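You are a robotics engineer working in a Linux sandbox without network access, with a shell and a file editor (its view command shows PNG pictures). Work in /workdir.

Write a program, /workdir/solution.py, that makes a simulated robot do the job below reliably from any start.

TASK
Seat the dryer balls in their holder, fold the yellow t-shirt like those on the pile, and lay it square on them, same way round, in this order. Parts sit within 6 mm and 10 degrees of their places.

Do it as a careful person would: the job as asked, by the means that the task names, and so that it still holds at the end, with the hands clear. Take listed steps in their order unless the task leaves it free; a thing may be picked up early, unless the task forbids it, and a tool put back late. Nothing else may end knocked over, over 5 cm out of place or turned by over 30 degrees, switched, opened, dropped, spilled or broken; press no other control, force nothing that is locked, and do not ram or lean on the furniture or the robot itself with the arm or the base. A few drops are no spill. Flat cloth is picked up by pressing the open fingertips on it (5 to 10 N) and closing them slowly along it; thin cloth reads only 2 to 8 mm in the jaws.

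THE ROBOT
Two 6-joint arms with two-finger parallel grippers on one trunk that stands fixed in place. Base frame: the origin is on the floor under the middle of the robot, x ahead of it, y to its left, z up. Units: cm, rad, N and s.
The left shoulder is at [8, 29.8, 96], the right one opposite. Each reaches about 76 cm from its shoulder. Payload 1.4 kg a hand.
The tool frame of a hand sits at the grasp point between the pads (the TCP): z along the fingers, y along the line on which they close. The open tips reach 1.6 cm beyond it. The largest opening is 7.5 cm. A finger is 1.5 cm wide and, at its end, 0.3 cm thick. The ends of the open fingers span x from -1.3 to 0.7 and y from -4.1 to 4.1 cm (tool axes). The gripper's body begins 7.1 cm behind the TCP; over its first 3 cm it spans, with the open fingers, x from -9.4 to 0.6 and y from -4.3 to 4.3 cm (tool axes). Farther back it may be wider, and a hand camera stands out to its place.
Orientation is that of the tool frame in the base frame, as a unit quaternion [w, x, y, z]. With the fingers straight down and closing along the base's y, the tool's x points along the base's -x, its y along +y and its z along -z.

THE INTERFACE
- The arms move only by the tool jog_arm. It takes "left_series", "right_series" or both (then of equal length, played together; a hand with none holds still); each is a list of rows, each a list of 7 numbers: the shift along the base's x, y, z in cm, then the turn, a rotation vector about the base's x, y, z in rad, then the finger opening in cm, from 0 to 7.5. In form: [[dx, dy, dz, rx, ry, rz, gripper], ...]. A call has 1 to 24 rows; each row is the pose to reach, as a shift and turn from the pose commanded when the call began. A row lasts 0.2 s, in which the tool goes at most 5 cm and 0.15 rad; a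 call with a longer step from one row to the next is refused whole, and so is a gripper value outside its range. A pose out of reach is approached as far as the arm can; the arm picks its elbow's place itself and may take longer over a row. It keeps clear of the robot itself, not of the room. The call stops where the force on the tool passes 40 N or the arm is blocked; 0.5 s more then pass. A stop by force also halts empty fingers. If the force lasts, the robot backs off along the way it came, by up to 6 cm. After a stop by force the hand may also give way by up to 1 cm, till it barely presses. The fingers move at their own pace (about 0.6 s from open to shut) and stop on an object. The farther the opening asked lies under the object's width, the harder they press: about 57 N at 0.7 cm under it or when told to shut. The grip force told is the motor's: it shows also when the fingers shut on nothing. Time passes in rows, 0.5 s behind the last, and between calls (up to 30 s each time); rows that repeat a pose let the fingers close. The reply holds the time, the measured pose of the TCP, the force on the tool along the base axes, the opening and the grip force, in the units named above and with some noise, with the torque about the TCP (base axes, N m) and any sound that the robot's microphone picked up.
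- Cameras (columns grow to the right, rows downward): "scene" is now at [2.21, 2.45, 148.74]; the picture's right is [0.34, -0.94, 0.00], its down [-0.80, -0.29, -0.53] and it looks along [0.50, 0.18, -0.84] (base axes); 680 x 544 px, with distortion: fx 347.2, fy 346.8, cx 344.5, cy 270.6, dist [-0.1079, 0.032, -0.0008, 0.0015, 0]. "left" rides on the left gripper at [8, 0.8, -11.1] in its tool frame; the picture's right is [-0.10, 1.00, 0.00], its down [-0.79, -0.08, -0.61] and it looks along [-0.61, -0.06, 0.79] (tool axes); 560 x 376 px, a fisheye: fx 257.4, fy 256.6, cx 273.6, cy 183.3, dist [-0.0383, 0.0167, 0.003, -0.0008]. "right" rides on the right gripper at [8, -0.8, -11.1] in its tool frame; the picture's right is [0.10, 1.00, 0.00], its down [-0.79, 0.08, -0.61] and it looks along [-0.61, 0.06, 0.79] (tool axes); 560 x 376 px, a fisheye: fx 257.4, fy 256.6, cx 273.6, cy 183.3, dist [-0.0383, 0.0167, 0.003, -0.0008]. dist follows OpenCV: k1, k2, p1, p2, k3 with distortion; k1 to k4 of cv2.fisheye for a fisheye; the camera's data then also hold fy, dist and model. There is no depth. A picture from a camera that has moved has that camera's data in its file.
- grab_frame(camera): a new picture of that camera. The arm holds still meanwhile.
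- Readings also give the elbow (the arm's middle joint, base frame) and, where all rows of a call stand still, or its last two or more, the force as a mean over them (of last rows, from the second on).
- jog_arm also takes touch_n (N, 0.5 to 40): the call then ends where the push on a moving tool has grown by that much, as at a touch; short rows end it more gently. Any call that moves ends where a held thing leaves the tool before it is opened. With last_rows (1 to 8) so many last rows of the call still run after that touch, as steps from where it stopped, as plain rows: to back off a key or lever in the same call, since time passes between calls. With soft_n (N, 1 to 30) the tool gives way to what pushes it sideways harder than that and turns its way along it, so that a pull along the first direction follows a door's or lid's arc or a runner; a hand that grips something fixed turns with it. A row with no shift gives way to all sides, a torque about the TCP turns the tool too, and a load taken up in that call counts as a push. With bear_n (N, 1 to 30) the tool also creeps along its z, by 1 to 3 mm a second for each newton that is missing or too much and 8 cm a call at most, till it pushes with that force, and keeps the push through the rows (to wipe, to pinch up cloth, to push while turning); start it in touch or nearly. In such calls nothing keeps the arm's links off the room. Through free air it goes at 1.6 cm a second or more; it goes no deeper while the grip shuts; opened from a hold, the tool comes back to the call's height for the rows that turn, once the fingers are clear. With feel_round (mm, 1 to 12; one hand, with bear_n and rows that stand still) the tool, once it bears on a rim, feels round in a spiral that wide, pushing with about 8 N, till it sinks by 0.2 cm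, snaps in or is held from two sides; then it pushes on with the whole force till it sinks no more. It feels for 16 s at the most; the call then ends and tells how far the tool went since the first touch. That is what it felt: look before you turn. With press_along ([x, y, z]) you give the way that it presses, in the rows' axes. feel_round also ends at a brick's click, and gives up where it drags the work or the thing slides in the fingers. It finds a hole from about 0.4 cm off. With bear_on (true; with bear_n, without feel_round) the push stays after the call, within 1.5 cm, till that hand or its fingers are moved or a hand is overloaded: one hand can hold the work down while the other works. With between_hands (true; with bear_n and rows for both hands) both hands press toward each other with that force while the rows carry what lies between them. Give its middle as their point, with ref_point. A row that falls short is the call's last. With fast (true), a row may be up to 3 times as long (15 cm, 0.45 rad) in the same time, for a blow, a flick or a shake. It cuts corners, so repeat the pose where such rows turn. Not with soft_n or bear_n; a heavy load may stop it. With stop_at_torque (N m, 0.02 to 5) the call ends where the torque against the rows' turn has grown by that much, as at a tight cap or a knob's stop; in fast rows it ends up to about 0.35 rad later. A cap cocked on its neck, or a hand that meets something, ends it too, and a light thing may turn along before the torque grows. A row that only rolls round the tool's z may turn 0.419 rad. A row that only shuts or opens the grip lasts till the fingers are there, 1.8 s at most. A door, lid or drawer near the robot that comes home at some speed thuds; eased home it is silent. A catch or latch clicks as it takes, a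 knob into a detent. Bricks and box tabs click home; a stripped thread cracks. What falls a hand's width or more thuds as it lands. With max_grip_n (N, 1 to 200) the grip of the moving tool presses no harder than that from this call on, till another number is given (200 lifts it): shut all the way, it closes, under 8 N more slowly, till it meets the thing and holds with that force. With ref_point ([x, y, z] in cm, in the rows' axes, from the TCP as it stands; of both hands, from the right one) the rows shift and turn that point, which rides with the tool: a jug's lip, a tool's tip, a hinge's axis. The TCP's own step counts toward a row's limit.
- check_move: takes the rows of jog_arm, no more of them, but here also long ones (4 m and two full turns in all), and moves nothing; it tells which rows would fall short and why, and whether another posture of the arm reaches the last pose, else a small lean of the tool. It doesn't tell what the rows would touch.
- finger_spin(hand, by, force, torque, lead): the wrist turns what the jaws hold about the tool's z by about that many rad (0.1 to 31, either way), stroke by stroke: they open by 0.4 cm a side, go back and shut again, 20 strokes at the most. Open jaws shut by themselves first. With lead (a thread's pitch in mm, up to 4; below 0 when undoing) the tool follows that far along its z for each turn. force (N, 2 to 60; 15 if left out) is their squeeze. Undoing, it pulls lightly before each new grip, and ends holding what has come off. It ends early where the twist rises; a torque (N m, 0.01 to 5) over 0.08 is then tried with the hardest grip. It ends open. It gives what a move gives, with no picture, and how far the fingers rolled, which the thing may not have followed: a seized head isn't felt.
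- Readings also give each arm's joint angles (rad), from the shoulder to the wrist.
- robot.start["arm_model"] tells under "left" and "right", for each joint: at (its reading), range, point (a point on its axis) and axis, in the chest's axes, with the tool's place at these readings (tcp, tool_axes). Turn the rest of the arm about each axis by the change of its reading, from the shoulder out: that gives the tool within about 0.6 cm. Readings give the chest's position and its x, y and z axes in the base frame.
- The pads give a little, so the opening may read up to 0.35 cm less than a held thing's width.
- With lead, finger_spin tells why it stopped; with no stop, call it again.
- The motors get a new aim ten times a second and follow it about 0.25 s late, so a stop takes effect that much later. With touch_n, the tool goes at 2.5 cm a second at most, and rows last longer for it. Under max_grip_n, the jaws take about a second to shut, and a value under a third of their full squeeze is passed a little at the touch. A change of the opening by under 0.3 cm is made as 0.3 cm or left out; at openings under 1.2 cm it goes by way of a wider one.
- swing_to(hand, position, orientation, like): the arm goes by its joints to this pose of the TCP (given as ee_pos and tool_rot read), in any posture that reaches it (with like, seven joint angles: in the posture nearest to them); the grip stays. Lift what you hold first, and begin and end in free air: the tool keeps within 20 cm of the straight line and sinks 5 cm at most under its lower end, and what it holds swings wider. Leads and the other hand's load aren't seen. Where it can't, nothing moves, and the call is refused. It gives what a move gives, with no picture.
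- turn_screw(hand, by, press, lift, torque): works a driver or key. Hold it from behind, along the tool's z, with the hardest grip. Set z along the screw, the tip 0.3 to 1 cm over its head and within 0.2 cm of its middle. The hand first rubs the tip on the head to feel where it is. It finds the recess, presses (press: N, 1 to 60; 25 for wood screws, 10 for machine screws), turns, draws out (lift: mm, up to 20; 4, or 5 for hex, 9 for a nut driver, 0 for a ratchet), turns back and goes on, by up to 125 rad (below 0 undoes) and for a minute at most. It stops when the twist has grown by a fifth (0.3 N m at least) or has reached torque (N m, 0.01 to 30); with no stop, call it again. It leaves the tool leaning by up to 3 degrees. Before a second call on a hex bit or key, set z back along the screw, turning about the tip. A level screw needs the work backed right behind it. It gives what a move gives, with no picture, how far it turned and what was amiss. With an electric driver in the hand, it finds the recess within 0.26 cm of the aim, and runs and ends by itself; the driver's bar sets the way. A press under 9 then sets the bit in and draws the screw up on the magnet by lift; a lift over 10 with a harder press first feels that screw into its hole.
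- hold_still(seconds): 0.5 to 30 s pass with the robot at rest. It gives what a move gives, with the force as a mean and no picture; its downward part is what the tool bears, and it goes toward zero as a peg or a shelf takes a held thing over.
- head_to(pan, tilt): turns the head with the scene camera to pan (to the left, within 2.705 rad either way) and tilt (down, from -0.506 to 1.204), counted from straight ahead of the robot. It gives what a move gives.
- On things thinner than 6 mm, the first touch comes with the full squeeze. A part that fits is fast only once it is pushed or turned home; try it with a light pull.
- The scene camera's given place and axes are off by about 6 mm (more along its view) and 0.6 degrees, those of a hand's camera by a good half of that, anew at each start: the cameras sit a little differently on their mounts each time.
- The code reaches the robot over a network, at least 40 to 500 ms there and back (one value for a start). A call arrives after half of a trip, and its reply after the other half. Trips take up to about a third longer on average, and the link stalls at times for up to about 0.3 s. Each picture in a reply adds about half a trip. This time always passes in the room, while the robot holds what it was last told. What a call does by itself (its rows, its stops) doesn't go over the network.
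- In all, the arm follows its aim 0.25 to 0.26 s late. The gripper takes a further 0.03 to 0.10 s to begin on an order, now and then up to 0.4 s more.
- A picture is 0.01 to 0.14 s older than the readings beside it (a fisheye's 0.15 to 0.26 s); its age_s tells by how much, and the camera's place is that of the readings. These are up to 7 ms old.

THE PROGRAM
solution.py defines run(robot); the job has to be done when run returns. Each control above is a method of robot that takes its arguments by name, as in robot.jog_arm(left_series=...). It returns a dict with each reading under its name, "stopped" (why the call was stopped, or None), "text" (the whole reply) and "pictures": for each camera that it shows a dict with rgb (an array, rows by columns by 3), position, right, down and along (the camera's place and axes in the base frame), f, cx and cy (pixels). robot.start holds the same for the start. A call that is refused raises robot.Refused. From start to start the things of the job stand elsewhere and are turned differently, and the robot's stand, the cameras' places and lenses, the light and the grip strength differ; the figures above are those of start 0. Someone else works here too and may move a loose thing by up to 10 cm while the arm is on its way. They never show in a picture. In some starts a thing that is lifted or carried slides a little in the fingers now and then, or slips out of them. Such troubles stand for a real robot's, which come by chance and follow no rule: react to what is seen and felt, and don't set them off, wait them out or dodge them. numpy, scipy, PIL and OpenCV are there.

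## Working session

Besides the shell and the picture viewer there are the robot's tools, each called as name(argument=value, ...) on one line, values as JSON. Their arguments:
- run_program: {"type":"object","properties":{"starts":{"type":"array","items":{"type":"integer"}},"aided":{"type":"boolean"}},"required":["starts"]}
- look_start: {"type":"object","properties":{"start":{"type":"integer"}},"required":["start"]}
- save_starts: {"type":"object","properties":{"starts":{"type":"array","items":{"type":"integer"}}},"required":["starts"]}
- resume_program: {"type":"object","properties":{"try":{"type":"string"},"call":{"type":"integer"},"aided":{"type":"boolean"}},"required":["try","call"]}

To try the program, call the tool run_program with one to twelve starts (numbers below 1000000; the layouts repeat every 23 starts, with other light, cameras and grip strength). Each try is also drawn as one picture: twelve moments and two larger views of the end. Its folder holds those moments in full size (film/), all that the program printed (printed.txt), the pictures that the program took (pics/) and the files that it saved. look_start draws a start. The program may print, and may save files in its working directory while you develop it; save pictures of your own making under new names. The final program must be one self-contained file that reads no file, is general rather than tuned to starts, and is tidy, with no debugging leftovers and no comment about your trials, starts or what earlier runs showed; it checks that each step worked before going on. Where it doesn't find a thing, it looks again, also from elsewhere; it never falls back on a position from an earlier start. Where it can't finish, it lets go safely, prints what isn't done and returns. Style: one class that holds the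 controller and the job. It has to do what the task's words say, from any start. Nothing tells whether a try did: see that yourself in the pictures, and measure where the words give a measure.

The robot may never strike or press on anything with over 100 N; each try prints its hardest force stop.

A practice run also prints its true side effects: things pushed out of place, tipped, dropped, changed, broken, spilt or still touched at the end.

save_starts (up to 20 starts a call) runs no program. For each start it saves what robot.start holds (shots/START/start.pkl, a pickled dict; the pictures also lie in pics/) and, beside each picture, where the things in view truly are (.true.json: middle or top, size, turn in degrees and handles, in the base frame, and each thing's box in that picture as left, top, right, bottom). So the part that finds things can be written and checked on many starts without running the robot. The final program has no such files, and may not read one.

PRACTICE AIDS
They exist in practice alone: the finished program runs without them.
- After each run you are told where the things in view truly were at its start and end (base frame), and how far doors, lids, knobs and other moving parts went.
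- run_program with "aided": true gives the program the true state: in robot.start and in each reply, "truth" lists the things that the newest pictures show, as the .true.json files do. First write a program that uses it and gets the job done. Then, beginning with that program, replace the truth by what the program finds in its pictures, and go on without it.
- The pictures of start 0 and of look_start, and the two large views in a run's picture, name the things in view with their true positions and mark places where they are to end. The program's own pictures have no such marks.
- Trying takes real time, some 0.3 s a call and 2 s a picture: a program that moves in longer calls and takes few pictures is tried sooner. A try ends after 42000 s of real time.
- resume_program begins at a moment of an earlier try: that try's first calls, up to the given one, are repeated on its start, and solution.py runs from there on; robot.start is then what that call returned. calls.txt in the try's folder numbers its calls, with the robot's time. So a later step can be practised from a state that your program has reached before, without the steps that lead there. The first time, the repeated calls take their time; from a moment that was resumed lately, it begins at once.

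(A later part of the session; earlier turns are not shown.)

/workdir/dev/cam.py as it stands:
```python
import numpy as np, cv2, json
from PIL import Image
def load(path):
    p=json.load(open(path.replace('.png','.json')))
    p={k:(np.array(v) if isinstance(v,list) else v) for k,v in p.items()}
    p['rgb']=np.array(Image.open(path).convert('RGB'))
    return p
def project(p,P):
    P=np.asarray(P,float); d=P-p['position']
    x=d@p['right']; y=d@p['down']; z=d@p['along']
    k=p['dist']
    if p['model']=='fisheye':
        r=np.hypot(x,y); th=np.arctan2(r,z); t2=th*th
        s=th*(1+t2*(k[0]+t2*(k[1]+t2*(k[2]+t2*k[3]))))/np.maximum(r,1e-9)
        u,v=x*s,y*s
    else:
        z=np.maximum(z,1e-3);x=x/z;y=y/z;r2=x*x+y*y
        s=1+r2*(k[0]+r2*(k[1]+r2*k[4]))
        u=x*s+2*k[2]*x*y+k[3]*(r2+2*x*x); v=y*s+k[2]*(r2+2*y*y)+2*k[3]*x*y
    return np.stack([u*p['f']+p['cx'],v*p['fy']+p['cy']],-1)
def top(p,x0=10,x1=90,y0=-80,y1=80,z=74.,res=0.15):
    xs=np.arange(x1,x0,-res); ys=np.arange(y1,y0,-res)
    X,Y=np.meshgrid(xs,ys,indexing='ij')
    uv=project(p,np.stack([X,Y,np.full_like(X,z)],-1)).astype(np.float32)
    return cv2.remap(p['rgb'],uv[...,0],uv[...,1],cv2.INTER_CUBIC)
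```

```bash
cd /workdir; cat src_v2/d_job.py | sed -n 150,460p
```

```text
    def shake_out_heap(self):
        """Lifts the heap by its sleeve and collar, so that it falls open."""
        self.look_at_shirt(TABLE + 1)
        self.turn_heap()
        sleeve, collar = self.heap_ends()
        spots = [self.inside(sleeve, 1.2), collar + 2 * unit(self.shirt.points.mean(0) - collar)]
        near = self.front
        far = min(near + 34, 67)
        profile = [(far - 7, 112), (far, 106), (0.44 * near + 0.56 * far, 86), (near, TABLE + 1.5)]
        return self.lay_out(spots, 9.5, profile, (30, 120), (-2, 2), width=4)

    def hang_by_sleeves(self, first):
        """Lifts the shirt by both sleeves and lays it down with the hem away from the robot."""
        outline = self.shirt.outline
        if first:
            beside = outline[norm(outline - self.outermost(outline, vec(-1.2, -1))) < 24]
            ends = [self.outermost(outline, vec(-1.2, 1)), self.outermost(beside, vec(0.3, -1))]
        else:
            ends = [self.outermost(outline, vec(-0.3, side)) for side in (1, -1)]
        near = self.front
        far = min(near + 29, 67)
        profile = [(far - 7, 107), (far, 102), (near + 16, 85), (near, TABLE + 1.3)]
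        return self.lay_out([self.inside(end, 1.0) for end in ends], 19.5, profile, (-45, 45), (0, 2.5))

    def hang_by_hem(self, frame):
        """Lifts the shirt by the corners of its hem and draws it out flat, away from the robot."""
        outline = self.shirt.outline[self.in_frame(frame, self.shirt.outline)[:, 0] < 9]
        spots = [self.inside(self.outermost(outline, toward(frame.yaw + 180 + 45 * side), 0.2), 1.1)
                 for side in (1, -1)]
        near = max(self.hem - 44, 20)
        profile = [(near + 2, 114), (near, 104 if near < self.edge - 2 else 110),
                   (self.hem - 30, 96), (self.hem - 14, 84), (self.hem - 1, TABLE + 1.3)]
        half = min(norm(spots[0] - spots[1]) / 2 + 0.2, SHIRT_WIDTH / 2 - 0.7)
        return self.lay_out(spots, half, profile, (-75, 75), (1.5, 0))

    def spread_shirt(self):
        """Brings the shirt from its heap to lying flat in the lane, and returns its frame."""
        last = None
        for _ in range(9):
            self.look_at_shirt()
            frame = self.shirt_frame()
            square_hem = frame.fill > 0.95 and abs(frame.width - SHIRT_WIDTH) < 2
            if square_hem and frame.length > SHIRT_LENGTH - 2.5 and self.shirt.area > 0.92 * SHIRT_AREA:
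                if abs(frame.yaw - 180) < 12 and norm(frame.origin - (self.hem, self.lane)) < 6:
                    return frame
                self.hang_by_hem(frame)
            elif self.shirt.area < 0.4 * SHIRT_AREA:
                last = 'heap' if self.shake_out_heap() else None
            elif last == 'sleeves':
                last = 'hem' if self.hang_by_hem(frame) else last
            else:
                last = 'sleeves' if self.hang_by_sleeves(first=last == 'heap') else last
        raise RuntimeError('the t-shirt does not come to lie flat')

    # ------------------------------------------------------------------ folding the shirt

    def side_edge(self, frame, hand, low, high):
        """How far the shirt reaches toward the hand's side between two distances from the hem."""
        a, b = self.in_frame(frame, self.shirt.points).T
        return (-SIDE[hand] * b[(a > low) & (a < high)]).max(initial=0)

    def aim_at_collar(self, frame):
        """Turns the frame about the middle of the hem till it points between the collar's two tips."""
        outline = self.in_frame(frame, self.shirt.outline)
        neck = sum(self.outermost(outline, vec(1, side), 0.3) for side in (0.25, -0.25)) / 2
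        note('  neck', neck)  #DBG
        frame.yaw += np.clip(heading(neck), -4, 4)

    def follow(self, frame, hand, edges):
        """Looks again and moves the frame along with the hem and with the hand's side of the shirt."""
        self.look_at_shirt()
        a, b = self.in_frame(frame, self.shirt.points).T
        low, high = -SIDE[hand] * (self.side_marks(frame, hand) - edges)
        turn = np.clip((high - low) / 14, -0.1, 0.1)
        slid = np.percentile(a[abs(b) < 5], 0.5) - 0.15, low - 4 * turn
        frame.origin = placed(slid, frame.origin, frame.yaw)
        frame.yaw += np.degrees(turn)
        note('  edges', [(a, round(float(self.side_edge(frame, 'left', a - 1, a + 1)), 1), round(float(self.side_edge(frame, 'right', a - 1, a + 1)), 1)) for a in (2, 6, 10, 18, 26, 31)], 'slid', np.array(slid), np.degrees(turn))  #DBG

    def side_marks(self, frame, hand):
        return vec(self.side_edge(frame, hand, 3, 5), self.side_edge(frame, hand, 17, 19))

    def fold_side(self, frame, hand):
        """Draws the sleeve over the back and steers it till that side's fold lies straight and true."""
        mirror = vec(1, -SIDE[hand])
        outline = self.in_frame(frame, self.shirt.outline) * mirror
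        cuff = self.outermost(outline[outline[:, 0] > 16], vec(0, 1), 0.9)
        spot = self.inside(placed(cuff * mirror, frame.origin, frame.yaw), 0.9)
        a, b = self.in_frame(frame, spot) * mirror
        end = min(21.5 - b, 3)
        middle, radius = (b + end) / 2, (b - end) / 2
        route = [(a - t / 260, middle + radius * toward(t)[0], 0.8 + 0.9 * radius * toward(t)[1])
                 for t in (35, 80, 130)] + [(a - 0.7, end, 2.6), (a - 0.7, end, 2)]
        route = [at(spot, TABLE)] + [at(placed(point[:2] * mirror, frame.origin, frame.yaw), TABLE + point[2])
                                     for point in np.array(route)]
        turns = [leaning(tilt, 0) for tilt in (0, 7, 21, 35, 42, 42)]
        note('SLEEVE', hand, a, b)  #DBG
        poses = self.grasp({hand: route}, {hand: frame.yaw - 180}, turns, span=15)
        if poses is None:
            return
        held, moved = self.draw(poses, 0, -1, 3.2), np.zeros(2)
        for _ in range(6):
            line = self.fold_line(frame, hand) if held else None
            if line is None or (line - FOLD_LINE < (0.5, 0.4)).all():
                break
            at_hem, at_sleeve = np.maximum(line - FOLD_LINE, 0)
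            step = np.clip((0.55 * at_hem - 0.2 * at_sleeve, 0.3 * at_hem - 1.8 * at_sleeve), (0, -2), (1.5, 0))
            moved = np.clip(moved + step, -8, 5)
            held = self.draw(poses, -2, -1, 1.2, placed(moved * mirror, 0, frame.yaw))
        if held:
            self.draw(poses, -1, None, 1.2, placed(moved * mirror, 0, frame.yaw))
        note('  moved', moved)  #DBG
        self.release([hand], {hand: (0, -1.7 * SIDE[hand])})

    def fold_sides(self, frame):
        """Folds both sides in, so that a straight strip is left."""
        self.aim_at_collar(frame)
        for hand, other in (HANDS, HANDS[::-1]):
            anchor = self.side_marks(frame, other)
            for _ in range(3):
                if self.side_edge(frame, hand, 18, 32) > FOLD_LINE[1] + 4:
                    self.fold_side(frame, hand)
                    self.follow(frame, other, anchor)
            if self.side_edge(frame, hand, 18, 32) > FOLD_LINE[1] + 4:
                raise RuntimeError('a sleeve of the t-shirt does not fold in')

    def strip_frame(self):
        frame = self.packet_frame(180)
        frame.origin = placed((-frame.length / 2, 0), frame.origin, frame.yaw)
        return frame

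    def shoulder_spots(self, frame):
        """Where to pinch the strip beside its collar."""
        outline = self.in_frame(frame, self.shirt.outline)
        top = outline[abs(outline[:, 0] - frame.length + 8) < 3, 1]
        middle = (top.min() + top.max()) / 2
        return {hand: self.inside(placed((frame.length, middle - 8.2 * SIDE[hand]), frame.origin, frame.yaw), 1.3)
                for hand in HANDS}

    def push_strip(self, frame, way):
        """Presses on the strip and slides it that far away from the table's edge."""
        middle = placed((frame.length / 2, 0), frame.origin, frame.yaw)
        hand = min(HANDS, key=lambda h: distance(h, middle))
        start = at(middle + self.shift_of(hand), TABLE)
        end = start + vec(way, 0, 0)
        rot = self.grip_rot(hand, end, 0)
        note('PUSH', hand, start, way, tilt_of(rot))  #DBG
        self.move({hand: self.travel(hand, start + 8 * UP, rot, 7.5) + [(start + 3.5 * UP, rot, None, 3)]})
        self.touch_down({hand: start + 0.5 * UP})
        depth = self.tip(hand)[2] - TABLE - 0.8 * np.interp(distance(hand, start), *PRESS_DEPTH)
        self.move({hand: [(start + depth * UP, None, None, 0.7), (end + depth * UP, None, None, 1),
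                          (end + 3 * UP, None, None, 1.5), self.pose(hand, end + 8 * UP, rot)]})
        self.park(hand)

    def fold_in_half(self, frame):
        """Lifts the strip by its shoulders, draws it nearer if need be, and lays them over on the hem."""
        spots = self.shoulder_spots(frame)
        nearest = min(spot[0] for spot in spots.values())
        if nearest < self.edge + 2.7:
            return self.push_strip(frame, self.edge + 4 - nearest)
        grips = {hand: self.in_frame(frame, spot) for hand, spot in spots.items()}
        middle = np.mean(list(grips.values()), axis=0)
        reach = max(distance(hand, frame.origin + (0, 6.7 * SIDE[hand])) for hand in HANDS)
        pull = np.clip(1.1 * (reach - 63), 0, max(0, min(nearest - 22, frame.origin[0] - self.edge - 22)))
        routes = {}
        for hand, (start, b) in grips.items():
            end = pull + frame.length - start - OVERLAP
            centre, radius = (start + pull + end) / 2, (start + pull - end) / 2
            route = [(start, b, 0), (start + min(pull, 1.5) - 0.5, b, 4), (start + pull - 2.2, b, 8)]
            route += [(centre + radius * toward(t)[0], b - middle[1], 0.8 + 0.85 * radius * toward(t)[1])
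                      for t in (60, 90, 120, 150)] + [(end, b - middle[1], 2.6)]
            routes[hand] = [at(placed(point[:2], frame.origin, frame.yaw), TABLE + point[2]) for point in route]
        note('HALF', frame.length, 'pull', pull, grips)  #DBG
        poses = self.grasp(routes, {'left': -80, 'right': 80}, lean=25)
        if poses is None:
            return None
        if self.draw(poses, 0, 2, 3.5):
            a, b = self.yellow_in(frame)
            hem = np.percentile(a[abs(b) < 5], 0.5) - 0.15
            corners = np.percentile(b[a < hem + 4], (1, 99))
            note('  hem', hem - pull, corners)  #DBG
            offset = np.clip((hem - pull, corners.mean()), -3, 3)
            self.draw(poses, 2, None, 3.5, placed(offset, 0, frame.yaw))
        return self.release(HANDS, {hand: (2, 0) for hand in HANDS})

    def fold_shirt(self):
        self.choose_lane()
        self.fold_sides(self.spread_shirt())
        for _ in range(5):
            self.fold_in_half(self.strip_frame())
            self.look_at_shirt(TABLE + 0.8)
            if self.packet_frame(0).length < 26:
                return
        raise RuntimeError('the t-shirt does not fold in half')

    # ------------------------------------------------------------------ the pile

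    def drag_onto_pile(self, packet):
        """Lifts the folded shirt by a corner of its fold and draws it onto the pile."""
        pile = self.pile
        spot = self.inside(placed((-packet.length / 2, -packet.width / 2), packet.origin, packet.yaw), 1.1)
        goal = placed(self.in_frame(packet, spot), pile.centre, pile.yaw)
        back, first, turn = unit(pile.centre - goal), heading(spot - packet.origin), wrap(pile.yaw - packet.yaw)
        points, headings, gone = towing_path(
            spot, first, goal + 11 * back, first + turn,
            lambda p: (distance('right', p) < 73) & (p[:, 0] < self.edge + TABLE_DEPTH - 7))
        points[:, 0] = np.minimum(points[:, 0], self.edge + TABLE_DEPTH - 5)
        route = [at(spot, TABLE), *level(points, TABLE + np.interp(gone, [0, 6, 14], [8, 14, 18]))]
        route += [at(goal + k * back, PILE_TOP + z) for k, z in ((7.5, 10), (4.5, 6), (1.5, 2.8), (1.1, 1.6))]
        turns = [about_z(angle - first) for angle in (first, *headings)] + [about_z(turn)] * 4
        shape = self.shirt_edge(packet)
        note('DRAG', spot, goal, 'turn', turn)  #DBG
        poses = self.grasp({'right': route}, {'right': wrap(first + 90)}, turns, width=4)
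        if poses is None:
            return False
        for k in (-7, -6, -5, -4, -2):  #DBG
            self.draw(poses, 0, k, 2.5); self.look(); poses = {'right': poses['right'][k:]}  #DBG
        held, moved = self.draw(poses, 0, -1, 2.5), np.zeros(2)
        for _ in range(4):
            if not held:
                break
            seen = self.fit_on_pile(shape)
            off, askew = seen.centre - pile.centre, np.radians(wrap(seen.yaw - pile.yaw))
            short, aside = off @ back, 0.8 * PIVOT * askew - 0.5 * off @ perp(back)
            note('  watch', placed(off, 0, -pile.yaw), np.degrees(askew), seen.score, 'short', short, 'aside', aside)  #DBG
            if short < 0.5 and abs(aside) < 0.6:
                break
            moved += np.clip(aside, -2, 2) * perp(back) - np.clip(short, 0, 2.5) * back
            held = self.draw(poses, -2, -1, 1.5, moved)
        held = held and self.draw(poses, -1, None, 1.5, moved)
        self.release(['right'])
        return held

    def stack_shirt(self):
        for _ in range(3):
            self.survey()
            self.shirt = self.search(lambda: self.find_shirt(TABLE + 1.2), 'the folded t-shirt')
            if self.drag_onto_pile(self.packet_frame(0)):
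                break
        self.park(*HANDS)
        self.look_at_shirt(PILE_TOP + 1.2)
        packet = self.packet_frame(self.pile.yaw)
        note('RESULT', placed(packet.origin - self.pile.centre, 0, -self.pile.yaw), packet.yaw - self.pile.yaw, packet.length, packet.width)  #DBG

    # ------------------------------------------------------------------ the whole job

    def let_go(self):
        """Sets down what the hands still hold and takes them away."""
        for hand in HANDS:
            if self.holds_ball(hand):
                place = vec(self.edge + 8, 15 * SIDE[hand], BALL_Z + 0.1)
                rot = orient(azimuth(hand, place))
                self.move({hand: self.travel(hand, at(place, 86), rot)})
                self.set_ball_down(hand, place, rot)
        self.move({hand: [(None, None, 6.5)] * 3 for hand in HANDS})
        self.park(*HANDS)

    def run(self):
        steps = [('seat the dryer balls', self.seat_balls), ('fold the t-shirt', self.fold_shirt),
                 ('lay it on the pile', self.stack_shirt)]
        self.now = self.robot.head_to(pan=0.0, tilt=HEAD_TILT)
        steps = trial(self, steps)  #DBG
        for done, (_, step) in enumerate(steps):
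            try:
                step()
            except (RuntimeError, self.robot.Refused) as trouble:
                self.let_go()
                print(f'Not done: {", ".join(name for name, _ in steps[done:])}; {trouble}.')
                note('FAILED', trouble)  #DBG
                return
        print('Done.')


def trial(job, steps): return steps  #DBG
def run(robot):
    LaundryJob(robot).run()
```

```bash
cd /workdir; cat dev/sim/cloth.py dev/sim/common.py; ls dev dev/sim
```

```text
"""A rough stand-in for the shirt: springs, bending, friction. For screening motions only."""
import os
os.environ['OPENBLAS_NUM_THREADS']='1'
import numpy as np, cv2, copy
from scipy import sparse
from scipy.spatial import Delaunay, cKDTree
from scipy.spatial.transform import Rotation as Rot, Slerp
F=np.float32
HALF=[(0,0),(0,13.6),(22.6,14.2),(22.3,18.6),(28.7,21.7),(33.5,11.5),(37.3,5),(36.3,2.5),(36.1,0)]
OUT=np.array(HALF+[(a,-b) for a,b in HALF[-2:0:-1]],float)
def sd(p): 
    c=(OUT*100).astype(np.float32); return np.array([cv2.pointPolygonTest(c,(float(a*100),float(b*100)),True)/100 for a,b in p])
def mesh(h):
    B=[]
    for a,b in zip(OUT,np.roll(OUT,-1,0)):
        n=max(1,round(np.linalg.norm(b-a)/h)); B+=[a+(b-a)*k/n for k in range(n)]
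    I=np.array([(0.87*h*i,h*(j+0.5*(i%2))) for i in range(40) for j in range(-25,25)]); I=I[sd(I)>0.6*h]
    P=np.r_[B,I]
    for _ in range(6):
        T=Delaunay(P).simplices; T=T[sd(P[T].mean(1))>0.1]
        E=np.unique(np.sort(np.r_[T[:,:2],T[:,1:],T[:,::2]],1),axis=0)
        A=sparse.coo_matrix((np.ones(2*len(E)),(E.ravel(),E[:,::-1].ravel()))).tocsr()
        Pn=(A@P)/np.asarray(A.sum(1)); P0=P; P=P.copy(); P[len(B):]=Pn[len(B):]
    P=P0; u,v=P[T[:,1]]-P[T[:,0]],P[T[:,2]]-P[T[:,0]]; ar=(u[:,0]*v[:,1]-u[:,1]*v[:,0])/2
    T[ar<0]=T[ar<0][:,::-1]
    return P,T,E,abs(ar)
_M={}
def dot(a,b): return np.einsum('ij,ij->i',a,b)
def cross(a,b): return np.stack([a[:,1]*b[:,2]-a[:,2]*b[:,1],a[:,2]*b[:,0]-a[:,0]*b[:,2],a[:,0]*b[:,1]-a[:,1]*b[:,0]],1)
class Cloth:
    def __init__(s,Lg=1.6,mu=0.4,muc=0.5,h=1.35,th=0.36,comp=0.1,air=3.0,k=5e5,seed=0):
        if h not in _M: _M[h]=mesh(h)
        s.P,s.T,s.E,ar=_M[h]; P,T,E=s.P,s.T,s.E; N=s.N=len(P); s.mu,s.muc,s.th,s.comp,s.air,s.k=mu,muc,th,comp,air,k
        s.dt=7e-4; m=0.866*h*h
        s.D=sparse.csr_matrix((np.tile([1,-1],len(E)).astype(F),(np.repeat(np.arange(len(E)),2),E.ravel()))); s.Dt=s.D.T.tocsr()
        s.L=np.linalg.norm(P[E[:,0]]-P[E[:,1]],axis=1).astype(F)
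        opp={}
        for t,tri in enumerate(T):
            for i in range(3): opp.setdefault(tuple(sorted((tri[i],tri[(i+1)%3]))),[]).append((tri[(i+2)%3],t))
        r,c,w=[],[],[]; cot=lambda u,v:(u@v)/abs(u[0]*v[1]-u[1]*v[0]); n=0
        for (i,j),o in opp.items():
            if len(o)<2: continue
            (p,t0),(q,t1)=o; e=P[j]-P[i]
            c01,c02,c03,c04=cot(e,P[p]-P[i]),cot(e,P[q]-P[i]),cot(-e,P[p]-P[j]),cot(-e,P[q]-P[j])
            r+=[n]*4; c+=[i,j,p,q]; w+=list(np.array([c03+c04,c01+c02,-c01-c03,-c02-c04])/np.sqrt(ar[t0]+ar[t1])); n+=1
        K=sparse.csr_matrix((w,(r,c))); s.Q=((K.T@K)*(981*Lg**3/m)).astype(F).tocsr()
        s.cb=F(min(0.012,0.5/s.dt/abs(s.Q).sum(1).max())); s.C=P[T].mean(1); s.edge=-99; s.pile=None; s.held={}; s.t=0; s.rng=np.random.default_rng(seed); s.press={}
        s.key=np.zeros(0,int); s.ft=np.zeros((0,3),F)
    def flat(s,hem,yaw,noise=0.03,flip=False):
        u=np.array([np.cos(np.radians(yaw)),np.sin(np.radians(yaw))]); B=np.array([u,[-u[1],u[0]]])
        s.x=np.c_[hem+(s.P*(1,-1 if flip else 1))@B,s.th/2+noise*s.rng.random(s.N)].astype(F); s.v=np.zeros_like(s.x); return s
    def copy(s):
        c=copy.copy(s)
        for k in ('x','v','held','key','ft','rng','press'): setattr(c,k,copy.deepcopy(getattr(s,k)))
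        return c
    def detect(s):
        x,T=s.x,s.T; X=x[T]
        pr=cKDTree(x).sparse_distance_matrix(cKDTree(X.mean(1)),1.05,output_type='ndarray'); i,t=pr['i'],pr['j']
        d=s.P[i]-s.C[t]; k=dot(d,d)>4.2; i,t=i[k],t[k]
        if s.held:
            hm=np.zeros(s.N,bool)
            for h in s.held.values(): hm[h['i']]=True
            k=~hm[i]&(hm[T[t]].sum(1)<2); i,t=i[k],t[k]
        a=X[t,0]; u=X[t,1]-a; v=X[t,2]-a; p=x[i]-a; n=cross(u,v); nn=dot(n,n)+1e-9
        b1=dot(cross(p,v),n)/nn; b2=dot(cross(u,p),n)/nn; n/=np.sqrt(nn)[:,None]; h=dot(p,n); W=np.c_[1-b1-b2,b1,b2]
        k=(W.min(1)>-0.12)&(abs(h)<s.th+0.25); i,t,W,n,h=i[k],t[k],W[k],n[k],h[k]
        key=i*10000+t; o=np.argsort(key); i,t,W,n,h,key=i[o],t[o],W[o],n[o],h[o],key[o]
        sg=np.where(h>0,1,-1).astype(F); ft=np.zeros((len(i),3),F)
        if len(s.key) and len(key):
            j=np.minimum(np.searchsorted(s.key,key),len(s.key)-1); k=s.key[j]==key; sg[k]=s.sg[j[k]]; ft[k]=s.ft[j[k]]
        s.key,s.sg,s.ft,s.n=key,sg,ft,n*sg[:,None]; M=len(i)
        s.J=sparse.csr_matrix((np.c_[np.ones(M),-W].astype(F).ravel(),np.c_[i,T[t]].ravel(),np.arange(M+1)*4),shape=(M,s.N)); s.Jt=s.J.T.tocsr()
        cnt=np.bincount(np.c_[i,T[t]].ravel(),abs(np.c_[np.ones(M),W]).ravel(),s.N); s.w=(1/np.maximum(1,np.maximum(cnt[i],cnt[T[t]].max(1,initial=0))/3)).astype(F)
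        fn=cross(X[:,1]-X[:,0],X[:,2]-X[:,0]); vn=np.stack([np.bincount(T.ravel(),np.repeat(fn[:,k],3),s.N) for k in range(3)],1); s.vn=(vn/np.linalg.norm(vn,axis=1)[:,None]).astype(F)
        # ground planes
        r=s.th/2; dx=s.edge+0.5-x[:,0]; dz=x[:,2]+0.5
        q=np.c_[-np.maximum(dx,0),0*dx,np.maximum(dz,0)]; q[(dx<=0)&(dz<=0)]=(0,0,1e-3); L=np.linalg.norm(q,axis=1)+1e-9; g=q/L[:,None]; dist=L-0.5-r; mu=np.full(s.N,s.mu)
        s.planes=[(g.astype(F),(dot(g,x)-dist).astype(F),mu.astype(F),slice(None))]
        if s.pile is not None:
            c,yaw=s.pile; u=np.array([np.cos(np.radians(yaw)),np.sin(np.radians(yaw))]); B=np.array([u,[-u[1],u[0]]])
            l=(x[:,:2]-c)@B.T; q=np.c_[(l-np.clip(l,(-7.6,-6.6),(7.6,6.6)))@B,np.maximum(x[:,2]-1.9,0)]; L=np.linalg.norm(q,axis=1)+1e-9; k=np.where(L<3.2)[0]
            if len(k): g=q[k]/L[k,None]; s.planes.append((g.astype(F),(dot(g,x[k])-(L[k]-2-r)).astype(F),np.full(len(k),s.muc,F),k))
    def sub(s,targets):
        x,v,dt=s.x,s.v,F(s.dt)
        d=s.D@x; l=np.sqrt(dot(d,d))+F(1e-6); e=l-s.L; e=np.where(e<0,e*F(s.comp),e)
        dv=s.D@v; t=(F(s.k)*e+F(60)*dot(dv,d)/l)/l
        f=-(s.Dt@(d*t[:,None]))-s.Q@(x+s.cb*v)
        f[:,2]-=981; f-=s.vn*(F(s.air)*dot(s.vn,v))[:,None]+F(0.5)*v
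        if len(s.key):
            n=s.n; rv=s.J@v; vn=dot(rv,n); pen=F(s.th)-dot(s.J@x,n)
            fn=np.maximum(F(1.2e5)*pen-F(120)*vn,0)*(pen>0)*s.w
            ft=s.ft-(rv-n*vn[:,None])*(F(1.2e5)*dt*s.w)[:,None]; lim=F(s.muc)*fn
            ft*=np.minimum(1,lim/(np.sqrt(dot(ft,ft))+F(1e-6)))[:,None]; s.ft=ft
            fv=ft-(rv-n*vn[:,None])*(F(60)*s.w)[:,None]; fv*=np.minimum(1,lim/(np.sqrt(dot(fv,fv))+F(1e-6)))[:,None]
            f+=s.Jt@(n*fn[:,None]+fv)
        v+=f*dt
        for g,o,mu,k in s.planes:
            vv=v[k]; vn=dot(vv,g); j=np.maximum(-(dot(x[k],g)-o)*F(0.5)/dt-vn,0); vt=vv-g*vn[:,None]
            v[k]=vv+g*j[:,None]-vt*np.minimum(1,mu*j/(np.sqrt(dot(vt,vt))+F(1e-6)))[:,None]
        for i,vel in targets: v[i]=vel
        x+=v*dt
    def run(s,T,poses=None):
        """poses: {hand: fn(t) -> (tip, rot)}"""
        K=12; n=max(1,round(T/(K*s.dt)))
        for q in range(n):
            s.detect(); tg=[]
            for hand,h in s.held.items():
                if poses and hand in poses: h['tip'],h['rot']=poses[hand]((q+1)/n)
                h['k']=min(1,h['k']+K*s.dt/0.5); loc=h['l0']+(h['l1']-h['l0'])*h['k']
                p=h['tip']+h['rot'].apply(loc); p[:,2]=np.maximum(p[:,2],s.th/2 if h['tip'][0]>s.edge else -99)
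                tg.append((h['i'],((p-s.x[h['i']])/(K*s.dt)).astype(F)))
            for _ in range(K): s.sub(tg)
        s.t+=T; return s
    def pinch(s,spots,width=3.5,z=0.0):
        """spots: {hand: (xy, heading of the closing line)}. The tool's turns count from here."""
        for hand,(xy,ang) in spots.items():
            u=np.array([np.cos(np.radians(ang)),np.sin(np.radians(ang)),0]); w=np.array([-u[1],u[0],0]); tip=np.array([*xy,z]); d=s.x-tip
            i=np.where((abs(d@u)<width/2+0.1)&(abs(d@w)<0.85))[0]; c=d[i]@u; zz=d[i,2]
            both=c.max()>0.25*width and c.min()<-0.25*width
            if both or True:
                lay=0.35*np.minimum(zz,1.2)
                l1=np.outer(d[i]@w,w)+np.outer(np.clip(c,-0.2,0.2)+np.sign(c)*lay*0.5,u)+np.outer(s.th/2+lay+np.maximum(width/2-abs(c),0)*0.9,[0,0,1])
            s.held[hand]=dict(i=i,l0=d[i],l1=l1,k=0,tip=tip,rot=Rot.identity())
        return s.run(0.6)
    def move(s,paths,speed=15):
        """paths: {hand: [tip or (tip, turn)]}; speed in cm/s"""
        for stage in zip(*paths.values()):
            fn,T={},0.05
            for hand,p in zip(paths,stage):
                h=s.held[hand]; tip,rot=p if isinstance(p,tuple) and isinstance(p[1],Rot) else (p,h['rot']); tip=np.array(tip,float)
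                rv=(rot*h['rot'].inv()).as_rotvec(); T=max(T,np.linalg.norm(tip-h['tip'])/speed,np.linalg.norm(rv)/0.7)
                fn[hand]=lambda k,a=h['tip'],b=tip,r=h['rot'],rv=rv:(a+(b-a)*k,Rot.from_rotvec(rv*k)*r)
            s.run(T,fn)
        return s
    def release(s,*hands,T=0.7):
        for h in hands or list(s.held): del s.held[h]
        return s.run(T)
    def draw(s,c=None,D=56,S=260,text='',side=False):
        x=s.x.astype(float); c=(x[:,:2].min(0)+x[:,:2].max(0))/2 if c is None else np.array(c,float); k=2*S/D; im=np.full((2*S,2*S,3),190,np.uint8)
        px=lambda p:np.round(np.stack([S-(p[...,1]-c[1])*k,S-(p[...,0]-c[0]+0.3*(p[...,2] if p.shape[-1]>2 else 0))*k],-1)).astype(np.int32)
        if s.edge>0: im[max(0,px(np.array([s.edge,0]))[1]):]=70
        if s.pile is not None:
            u=np.array([np.cos(np.radians(s.pile[1])),np.sin(np.radians(s.pile[1]))]); cv2.fillConvexPoly(im,px(np.c_[s.pile[0]+np.array([(9.6,8.6),(-9.6,8.6),(-9.6,-8.6),(9.6,-8.6)])@np.array([u,[-u[1],u[0]]]),[4]*4]),(150,60,60))
        X=x[s.T]; n=cross(X[:,1]-X[:,0],X[:,2]-X[:,0]); n/=np.linalg.norm(n,axis=1)[:,None]+1e-9; up=n@np.array([-0.3,0,1])>0; sh=0.35+0.65*np.clip((n*np.where(up,1,-1)[:,None])@np.array([0.35,0.4,0.85]),0,1); Q=px(X)
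        bd=sd(s.P)<0.01 if not hasattr(s,'bd') else s.bd; s.bd=bd
        for t in np.argsort(X[:,:,2].mean(1)):
            cv2.fillConvexPoly(im,Q[t],tuple(float(v) for v in np.array((225,170,40) if up[t] else (215,200,90))*sh[t]))
            if bd[s.T[t]].sum()==2: cv2.polylines(im,[Q[t][bd[s.T[t]]]],False,(70,40,0),2)
        for h in s.held.values(): cv2.circle(im,tuple(px(h['tip'])),5,(0,0,255),-1)
        im=cv2.resize(im,(S,S),interpolation=cv2.INTER_AREA)
        for j,l in enumerate(text.split('\n')): cv2.putText(im,l,(2,10+11*j),0,0.36,(200,0,0),1)
        return im
    def widths(s,hem,yaw,st=(2,8,14,20,26,31)):
        u=np.array([np.cos(np.radians(yaw)),np.sin(np.radians(yaw))]); p=np.r_[s.x,s.x[s.E].mean(1)][:,:2]-hem; a,b=p@u,p@np.array([-u[1],u[0]]); a0=a[abs(b)<4].min()
        return np.array([[b[abs(a-a0-q)<1].max(initial=0),-b[abs(a-a0-q)<1].min(initial=0)] for q in st]).T
def sheet(rows,path='/tmp/a.png'):
    from PIL import Image
    n=max(map(len,rows)); Image.fromarray(np.vstack([np.hstack(r+[r[0]*0]*(n-len(r))) for r in rows])).save(path)
def par(fn,args):
    import multiprocessing as mp
    with mp.get_context('fork').Pool(2) as p: return p.starmap(fn,args,chunksize=1)
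def lean(t,d): return Rot.from_rotvec(np.array([np.sin(np.radians(d)),-np.cos(np.radians(d)),0])*np.radians(t))
def zrot(a): return Rot.from_euler('z',a,degrees=True)
def toward(a): return np.array([np.cos(np.radians(a)),np.sin(np.radians(a))])
np.set_printoptions(precision=1,suppress=True,linewidth=170)
from cloth import *
ENS=[dict(Lg=1.1,mu=0.15,k=5e5),dict(Lg=1.1,mu=0.3,k=2e5),dict(Lg=1.5,mu=0.15,k=2e5),dict(Lg=1.5,mu=0.3,k=5e5)]
O=np.zeros(2)
def new(e,seed=0): return Cloth(**ENS[e],seed=seed).flat(O,0)
def pts(c): return np.r_[c.x,c.x[c.E].mean(1),c.x[c.T].mean(1)][:,:2]
def rect(c):
    im=np.zeros((600,600),np.uint8); m=c.x[:,:2].mean(0)
    for t in np.round((c.x[c.T][:,:,:2]-m)*10+300).astype(np.int32): cv2.fillConvexPoly(im,t,1)
    ct=max(cv2.findContours(im,0,1)[0],key=len); P=(ct[:,0]-300)/10+m
    return P,im.sum()/100
def packet(c,yaw=0):
    P,area=rect(c); loc=lambda y:P@np.array([toward(y),toward(y+90)]).T
    y=min(yaw+np.arange(-44,45.),key=lambda y:np.ptp(loc(y),axis=0).prod()); l=loc(y); L,W=np.ptp(l,axis=0)
    return (l.min(0)+l.max(0))/2@np.array([toward(y),toward(y+90)]),y,L,W,area/L/W
def ptext(c,yaw=0):
    m,y,L,W,f=packet(c,yaw); return f'L{L:.1f} W{W:.1f} fill{f:.2f} y{y:.0f} z{c.x[:,2].max():.1f}'
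def near(c,a,b): return c.x[np.linalg.norm(c.P-(a,b),axis=1).argmin(),:2].astype(float)
def arc(b0,b1,ts,h=0.9,z0=0.8): 
    mid,r=(b0+b1)/2,(b0-b1)/2; return [(mid+r*toward(t)[0],z0+h*abs(r)*toward(t)[1]) for t in ts]
def wtext(c): 
    w=c.widths(O,0); return f'{w[0]}\n{w[1]}'
import pickle
def cached(name,fn):
    p=f'/tmp/sim_{name}.pkl'
    if not os.path.exists(p): pickle.dump(fn(),open(p,'wb'))
    return pickle.load(open(p,'rb'))
def strip(e,hem=6.3,end=0.3,ln=35):
    c=new(e)
    for s in (1,-1):
        a,b=near(c,26.5,20*s); b*=s; a2,b2=near(c,1,12.6*s); b2*=s; c.pinch({'c':((a,s*b),90),'h':((a2,s*b2),0)})
        ts=(35,80,130)
        c.move({'c':[(a,s*q,z) for q,z in arc(b,end,ts)+[(end,2.3)]],'h':[((a2-0.5,s*q,z),lean(ln*t,90*s)) for (q,z),t in zip(arc(b2,hem,ts)+[(hem,1.5)],(0.2,0.5,0.8,1))]},16); c.release()
    return c
def half(c,kind,inb=2.0,ang=0,taut=0.6,over=2.0,ln=0,width=3.2,hz=2.6):
    P=pts(c); top=P[:,0].max(); hem=P[abs(P[:,1])<4,0].min(); sp={}
    for s in (1,-1):
        if kind=='hem': b=(s*P[abs(P[:,0]-hem-3)<1,1]).max()-inb; a=P[abs(P[:,1]-s*b)<0.5,0].min()+1.1
        else: b=(s*P[abs(P[:,0]-top+6)<1,1]).max()-inb; a=P[abs(P[:,1]-s*b)<0.5,0].max()-1.0
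        sp[s]=(a,s*b)
    c.pinch({s:(sp[s],ang*s) for s in sp},width); paths={}
    for s,(a,b) in sp.items():
        end=top-over-1.1 if kind=='hem' else hem+top-a-over
        paths[s]=[((q,b+s*taut,z),lean(ln*t,180 if kind=='hem' else 0)) for (q,z),t in zip(arc(a,end,(20,45,70,95,120,150),0.85)+[(end,hz)],(0,0.2,0.4,0.6,0.8,1,1))]
    c.move(paths,17); return c.release()
def go(f,*a): return f(*a)
def pack(e): return cached(f'pack{e}',lambda:half(cached(f'strip{e}',lambda:strip(e)),'hem',2.2,0,ln=-40,over=1.5))
def inside(c,p,d):
    P,_=rect(c); G=p+np.stack(np.meshgrid(*[np.arange(-7,7,0.2)]*2),-1).reshape(-1,2); ct=(P*100).astype(np.float32)
    ok=np.array([cv2.pointPolygonTest(ct,(float(a*100),float(b*100)),True) for a,b in G])>d*100; G=G[ok]; return G[np.linalg.norm(G-p,axis=1).argmin()]
def R2(a): return np.array([toward(a),toward(a+90)])
def score(c):
    m,y,L,W,f=packet(c,c.pile[1]); d=(m-c.pile[0])@R2(c.pile[1]).T; return f'{ptext(c,c.pile[1])}\noff{d}'
def rot(c,ang,to):
    m=packet(c)[0]; c.x[:,:2]=(c.x[:,:2]-m)@R2(ang)+to; c.v*=0; c.key=c.key[:0]; return c
def shp(e): return rot(cached(f'shq{e}',lambda:half(cached(f'stripn{e}',lambda:strip(e,5.3,-1.5)),'sh',2,0,ln=40)),180,(0,0))
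def hd(u): return np.degrees(np.arctan2(u[1],u[0]))
def un(u): return u/np.linalg.norm(u)
def stripn(e): return cached(f'stripn{e}',lambda:strip(e,5.3,-1.5))
def shoulders(c,b=6.0,d=1.0,ang=0,taut=0.6,fw=25,inw=28,hk=0.85,hz=2.6,width=3.2,over=2.0,pull=0,sp=17,tug=0):
    P=pts(c); top=P[:,0].max(); hem=P[abs(P[:,1])<4,0].min(); q=P[abs(P[:,0]-top+6)<1,1]; mid=(q.max()+q.min())/2
    S={s:(P[abs(P[:,1]-mid-s*b)<0.5,0].max()-d,mid+s*b) for s in ((1,-1) if b else (0,))}
    c.pinch({s:(S[s],ang*s) for s in S},width); paths={}
    for s,(a,y) in S.items():
        end=hem+pull+top-a-over; R=lambda t:lean(fw*t,180)*lean(inw*abs(s),-90*s)
        paths[s]=[((a+pull*0.2-0.5,y+s*taut,4),R(0)),((a+pull-2.2,y+s*taut,8),R(0))]
        paths[s]+=[((q,y+s*taut,z),R(t)) for (q,z),t in zip(arc(a+pull,end,(60,90,120,150),hk)+[(end-tug,hz)],(0,0.2,0.5,0.8,1))]
    c.move(paths,sp); return c.release()
dev:
__pycache__
base.py
big.py
cam.py
core.py
data.py
e1.py
e10.py
e11.py
e12.py
e13.py
e14.py
e15.py
e16.py
e17.py
e2.py
e3.py
e4.py
e5.py
e6.py
e7.py
e8.py
e9.py
ed.py
lanes.py
layouts.py
lib.py
log.sh
mock.py
mock2.py
mockall.sh
pinches.py
probe.py
probe2.py
roll.py
shadow.py
sheet.py
sim
stage.py
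t1.py
t2.py
t3.py
t4.py
tops.py
tv.py

dev/sim:
cal1.py
cal2.py
cloth.py
common.py
x1.py
x2.py
x3.py
x4.py
x5.py
x6.py
x7.py
x8.py
```

```bash
cd /workdir; cat dev/stage.py dev/sheet.py dev/big.py dev/log.sh dev/t4.py build.py dev/ed.py; ls runs | tr '\n' ' '
```

```text
"""stage.py cols run... : the parked-arm scene pictures (LOOKs) of the shirt, centred on the lane"""
import sys,glob,os,re
sys.path.insert(0,'/workdir/dev')
from cam import *
S=int(os.environ.get('S',220)); D=float(os.environ.get('D',66)); cols=int(sys.argv[1]); rows=[]
for a in sys.argv[2:]:
    r,*f=a.split(':'); d=glob.glob(f'/workdir/runs/{r}*')[0]; log=open(d+'/log.txt').read()
    lane=float(re.search(r'LANE (\S+)',log)[1]); T=[float(t) for t in re.findall(r'LOOK (\S+)',log)]
    ps=sorted(glob.glob(d+'/pics/*_scene.png')); import json
    calls=[l for l in open(d+'/calls.txt')]
    # scene pictures that follow a LOOK time
    ts=[float(l.split()[1]) for l in calls if 'grab_frame' in l]
    ps=sorted(p for p in glob.glob(d+'/pics/*.png') if not os.path.basename(p).startswith('000')); ts=ts[len(ts)-len(ps):]
    ts,ps=zip(*[(t,p) for t,p in zip(ts,ps) if 'scene' in p])
    pick=sorted({min(range(len(ts)),key=lambda k:abs(ts[k]-t-0.3)+(9 if ts[k]<t-0.06 else 0)) for t in T})
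    if f: pick=eval('pick['+f[0].replace('..',':')+']')
    ims=[]
    for k in pick[:cols]:
        im=top(load(ps[k]),x0=49-D/2,x1=49+D/2,y0=lane-D/2,y1=lane+D/2,res=D/S,z=74.5)[:S,:S].copy()
        cv2.putText(im,os.path.basename(d).replace('start','')+' '+os.path.basename(ps[k])[:3],(3,11),0,0.38,(255,0,0),1); ims.append(im)
    rows.append(np.hstack(ims+[ims[0]*0]*(cols-len(ims))))
Image.fromarray(np.vstack(rows)).save('/tmp/a.png')
"""sheet.py xc yc D cols run[:first] ... : all scene pictures of these runs"""
import sys,glob,os,subprocess
args=[]
for a in sys.argv[5:]:
    r,*f=a.split(':'); r=os.path.basename(glob.glob(f'/workdir/runs/{r}*')[0]) if '_' not in r else r
    ns=[int(os.path.basename(p)[:3]) for p in sorted(glob.glob(f'/workdir/runs/{r}/pics/*_scene.png'))]
    if f: ns=eval('ns['+f[0].replace('..',':')+']')
    if ns: args.append(r+':'+','.join(map(str,ns)))
subprocess.run(['python3','/workdir/dev/big.py']+sys.argv[1:5]+args)
"""big.py xc yc D cols run:idx ... : rectified scene pictures"""
import sys,os
sys.path.insert(0,'/workdir/dev')
from cam import *
xc,yc,D=map(float,sys.argv[1:4]); cols=int(sys.argv[4]); S=int(os.environ.get('S',360)); Z=float(os.environ.get('Z',74.5)); ims=[]
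for a in sys.argv[5:]:
    r,ns=a.split(':')
    for n in ns.split(','):
        im=top(load(f'/workdir/runs/{r}/pics/{int(n):03d}_scene.png'),x0=xc-D/2,x1=xc+D/2,y0=yc-D/2,y1=yc+D/2,res=D/S,z=Z)[:S,:S].copy()
        for g in range(-100,101,10):
            k=int((xc+D/2-g)*S/D); cv2.line(im,(0,k),(5,k),(255,0,0)); cv2.putText(im,str(g),(6,k+3),0,0.3,(255,0,0))
            k=int((yc+D/2-g)*S/D); cv2.line(im,(k,S-5),(k,S),(255,0,0)); cv2.putText(im,str(g),(k-6,S-7),0,0.3,(255,0,0))
        cv2.putText(im,r.replace('start','')+' '+n,(35,12),0,0.4,(255,0,0),1); ims.append(im)
while len(ims)%cols: ims.append(ims[0]*0)
Image.fromarray(np.vstack([np.hstack(ims[i:i+cols]) for i in range(0,len(ims),cols)])).save('/tmp/a.png')
#!/bin/bash
# log.sh run pattern
for d in /workdir/runs/$1*; do echo "== $(basename $d)"; sed 's/np.float64//g; s/array//g; s/  */ /g' $d/log.txt | grep -E "$2" | cut -c1-${W:-170}; done
def trial(job, steps):
    job.shift = {'left': vec(0.0, -0.3), 'right': vec(1.4, 0.7)}
    job.survey(); job.choose_lane(); job.look_at_shirt()
    job.fold_sides()
    return []
"""build.py [final|trial.py]"""
import sys
s=''.join(open(f'/workdir/src/{n}.py').read() for n in ('a_head','b_move','c_see','d_job')).replace('\n\nclass Laundry','\n\n\nclass Laundry').replace('\n\n\n\nclass','\n\n\nclass')
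if sys.argv[1:]==['final']: s=''.join(l for l in s.splitlines(True) if not l.rstrip().endswith('#DBG'))
elif sys.argv[1:]: s+='\n'+open(sys.argv[1]).read()
open('/workdir/solution.py','w').write(s)
def sub(f,a,b):
    f='/workdir/src/'+f; s=open(f).read(); assert s.count(a)==1,(f,a,s.count(a)); open(f,'w').write(s.replace(a,b))
def between(f,a,b,new):
    f='/workdir/src/'+f; s=open(f).read(); i=s.index(a); j=s.index(b,i+1); open(f,'w').write(s[:i]+new+s[j:])
002_start1 004_start7 005_start7 006_start0 006_start1 006_start10 006_start11 006_start12 006_start2 006_start3 006_start4 006_start5 006_start6 006_start8 006_start9 007_start103 007_start11 007_start126 007_start34 007_start57 007_start80 008_start103 008_start11 008_start126 008_start34 008_start57 008_start80 009_start30 009_start36 009_start37 009_start38 009_start39 009_start40 009_start41 009_start42 009_start43 009_start44 009_start45 010_start57 011_start57 012_start11 013_start103 013_start11 013_start126 013_start34 013_start57 013_start80 014_start108 014_start131 014_start16 014_start39 014_start62 014_start85 015_start108 015_start131 015_start16 015_start39 015_start62 015_start85 016_start108 016_start131 016_start16 016_start39 016_start62 016_start85 017_start85 018_start85 019_start85 020_start85 021_start85 022_start85 023_start85 024_start85 025_start232 025_start233 025_start237 025_start240 025_start246 025_start249 026_start85 027_start85 028_start85 029_start85 030_start253 030_start254 030_start255 030_start257 030_start258 030_start261 030_start262 030_start263 030_start265 030_start268 030_start269 030_start273 031_start0 031_start1 031_start10 031_start11 031_start2 031_start3 031_start4 031_start5 031_start6 031_start7 031_start8 031_start9 032_start2 032_start3 032_start4 033_start276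 033_start280 033_start282 033_start284 033_start285 033_start286 033_start288 033_start289 033_start290 033_start292 033_start295 033_start297 034_start85 035_start85 036_start85 037_start85 
```

View /workdir/start0/pics/000_scene.png

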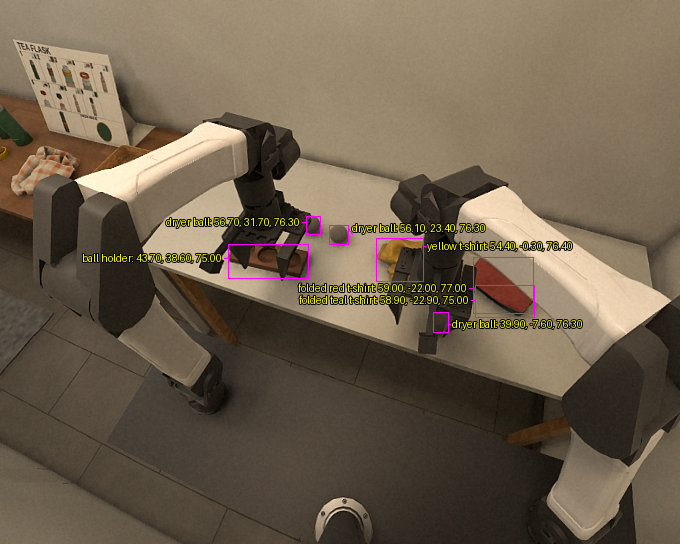

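```bash
cd /workdir; S=200 D=60 python3 dev/stage.py 9 033_start276 033_start280 033_start282 033_start284 033_start285 033_start286; cp /tmp/a.png /tmp/a1.png;  S=200 D=60 python3 dev/stage.py 9 033_start288 033_start289 033_start290 033_start292 033_start295 033_start297
```

```text
(no output)
```

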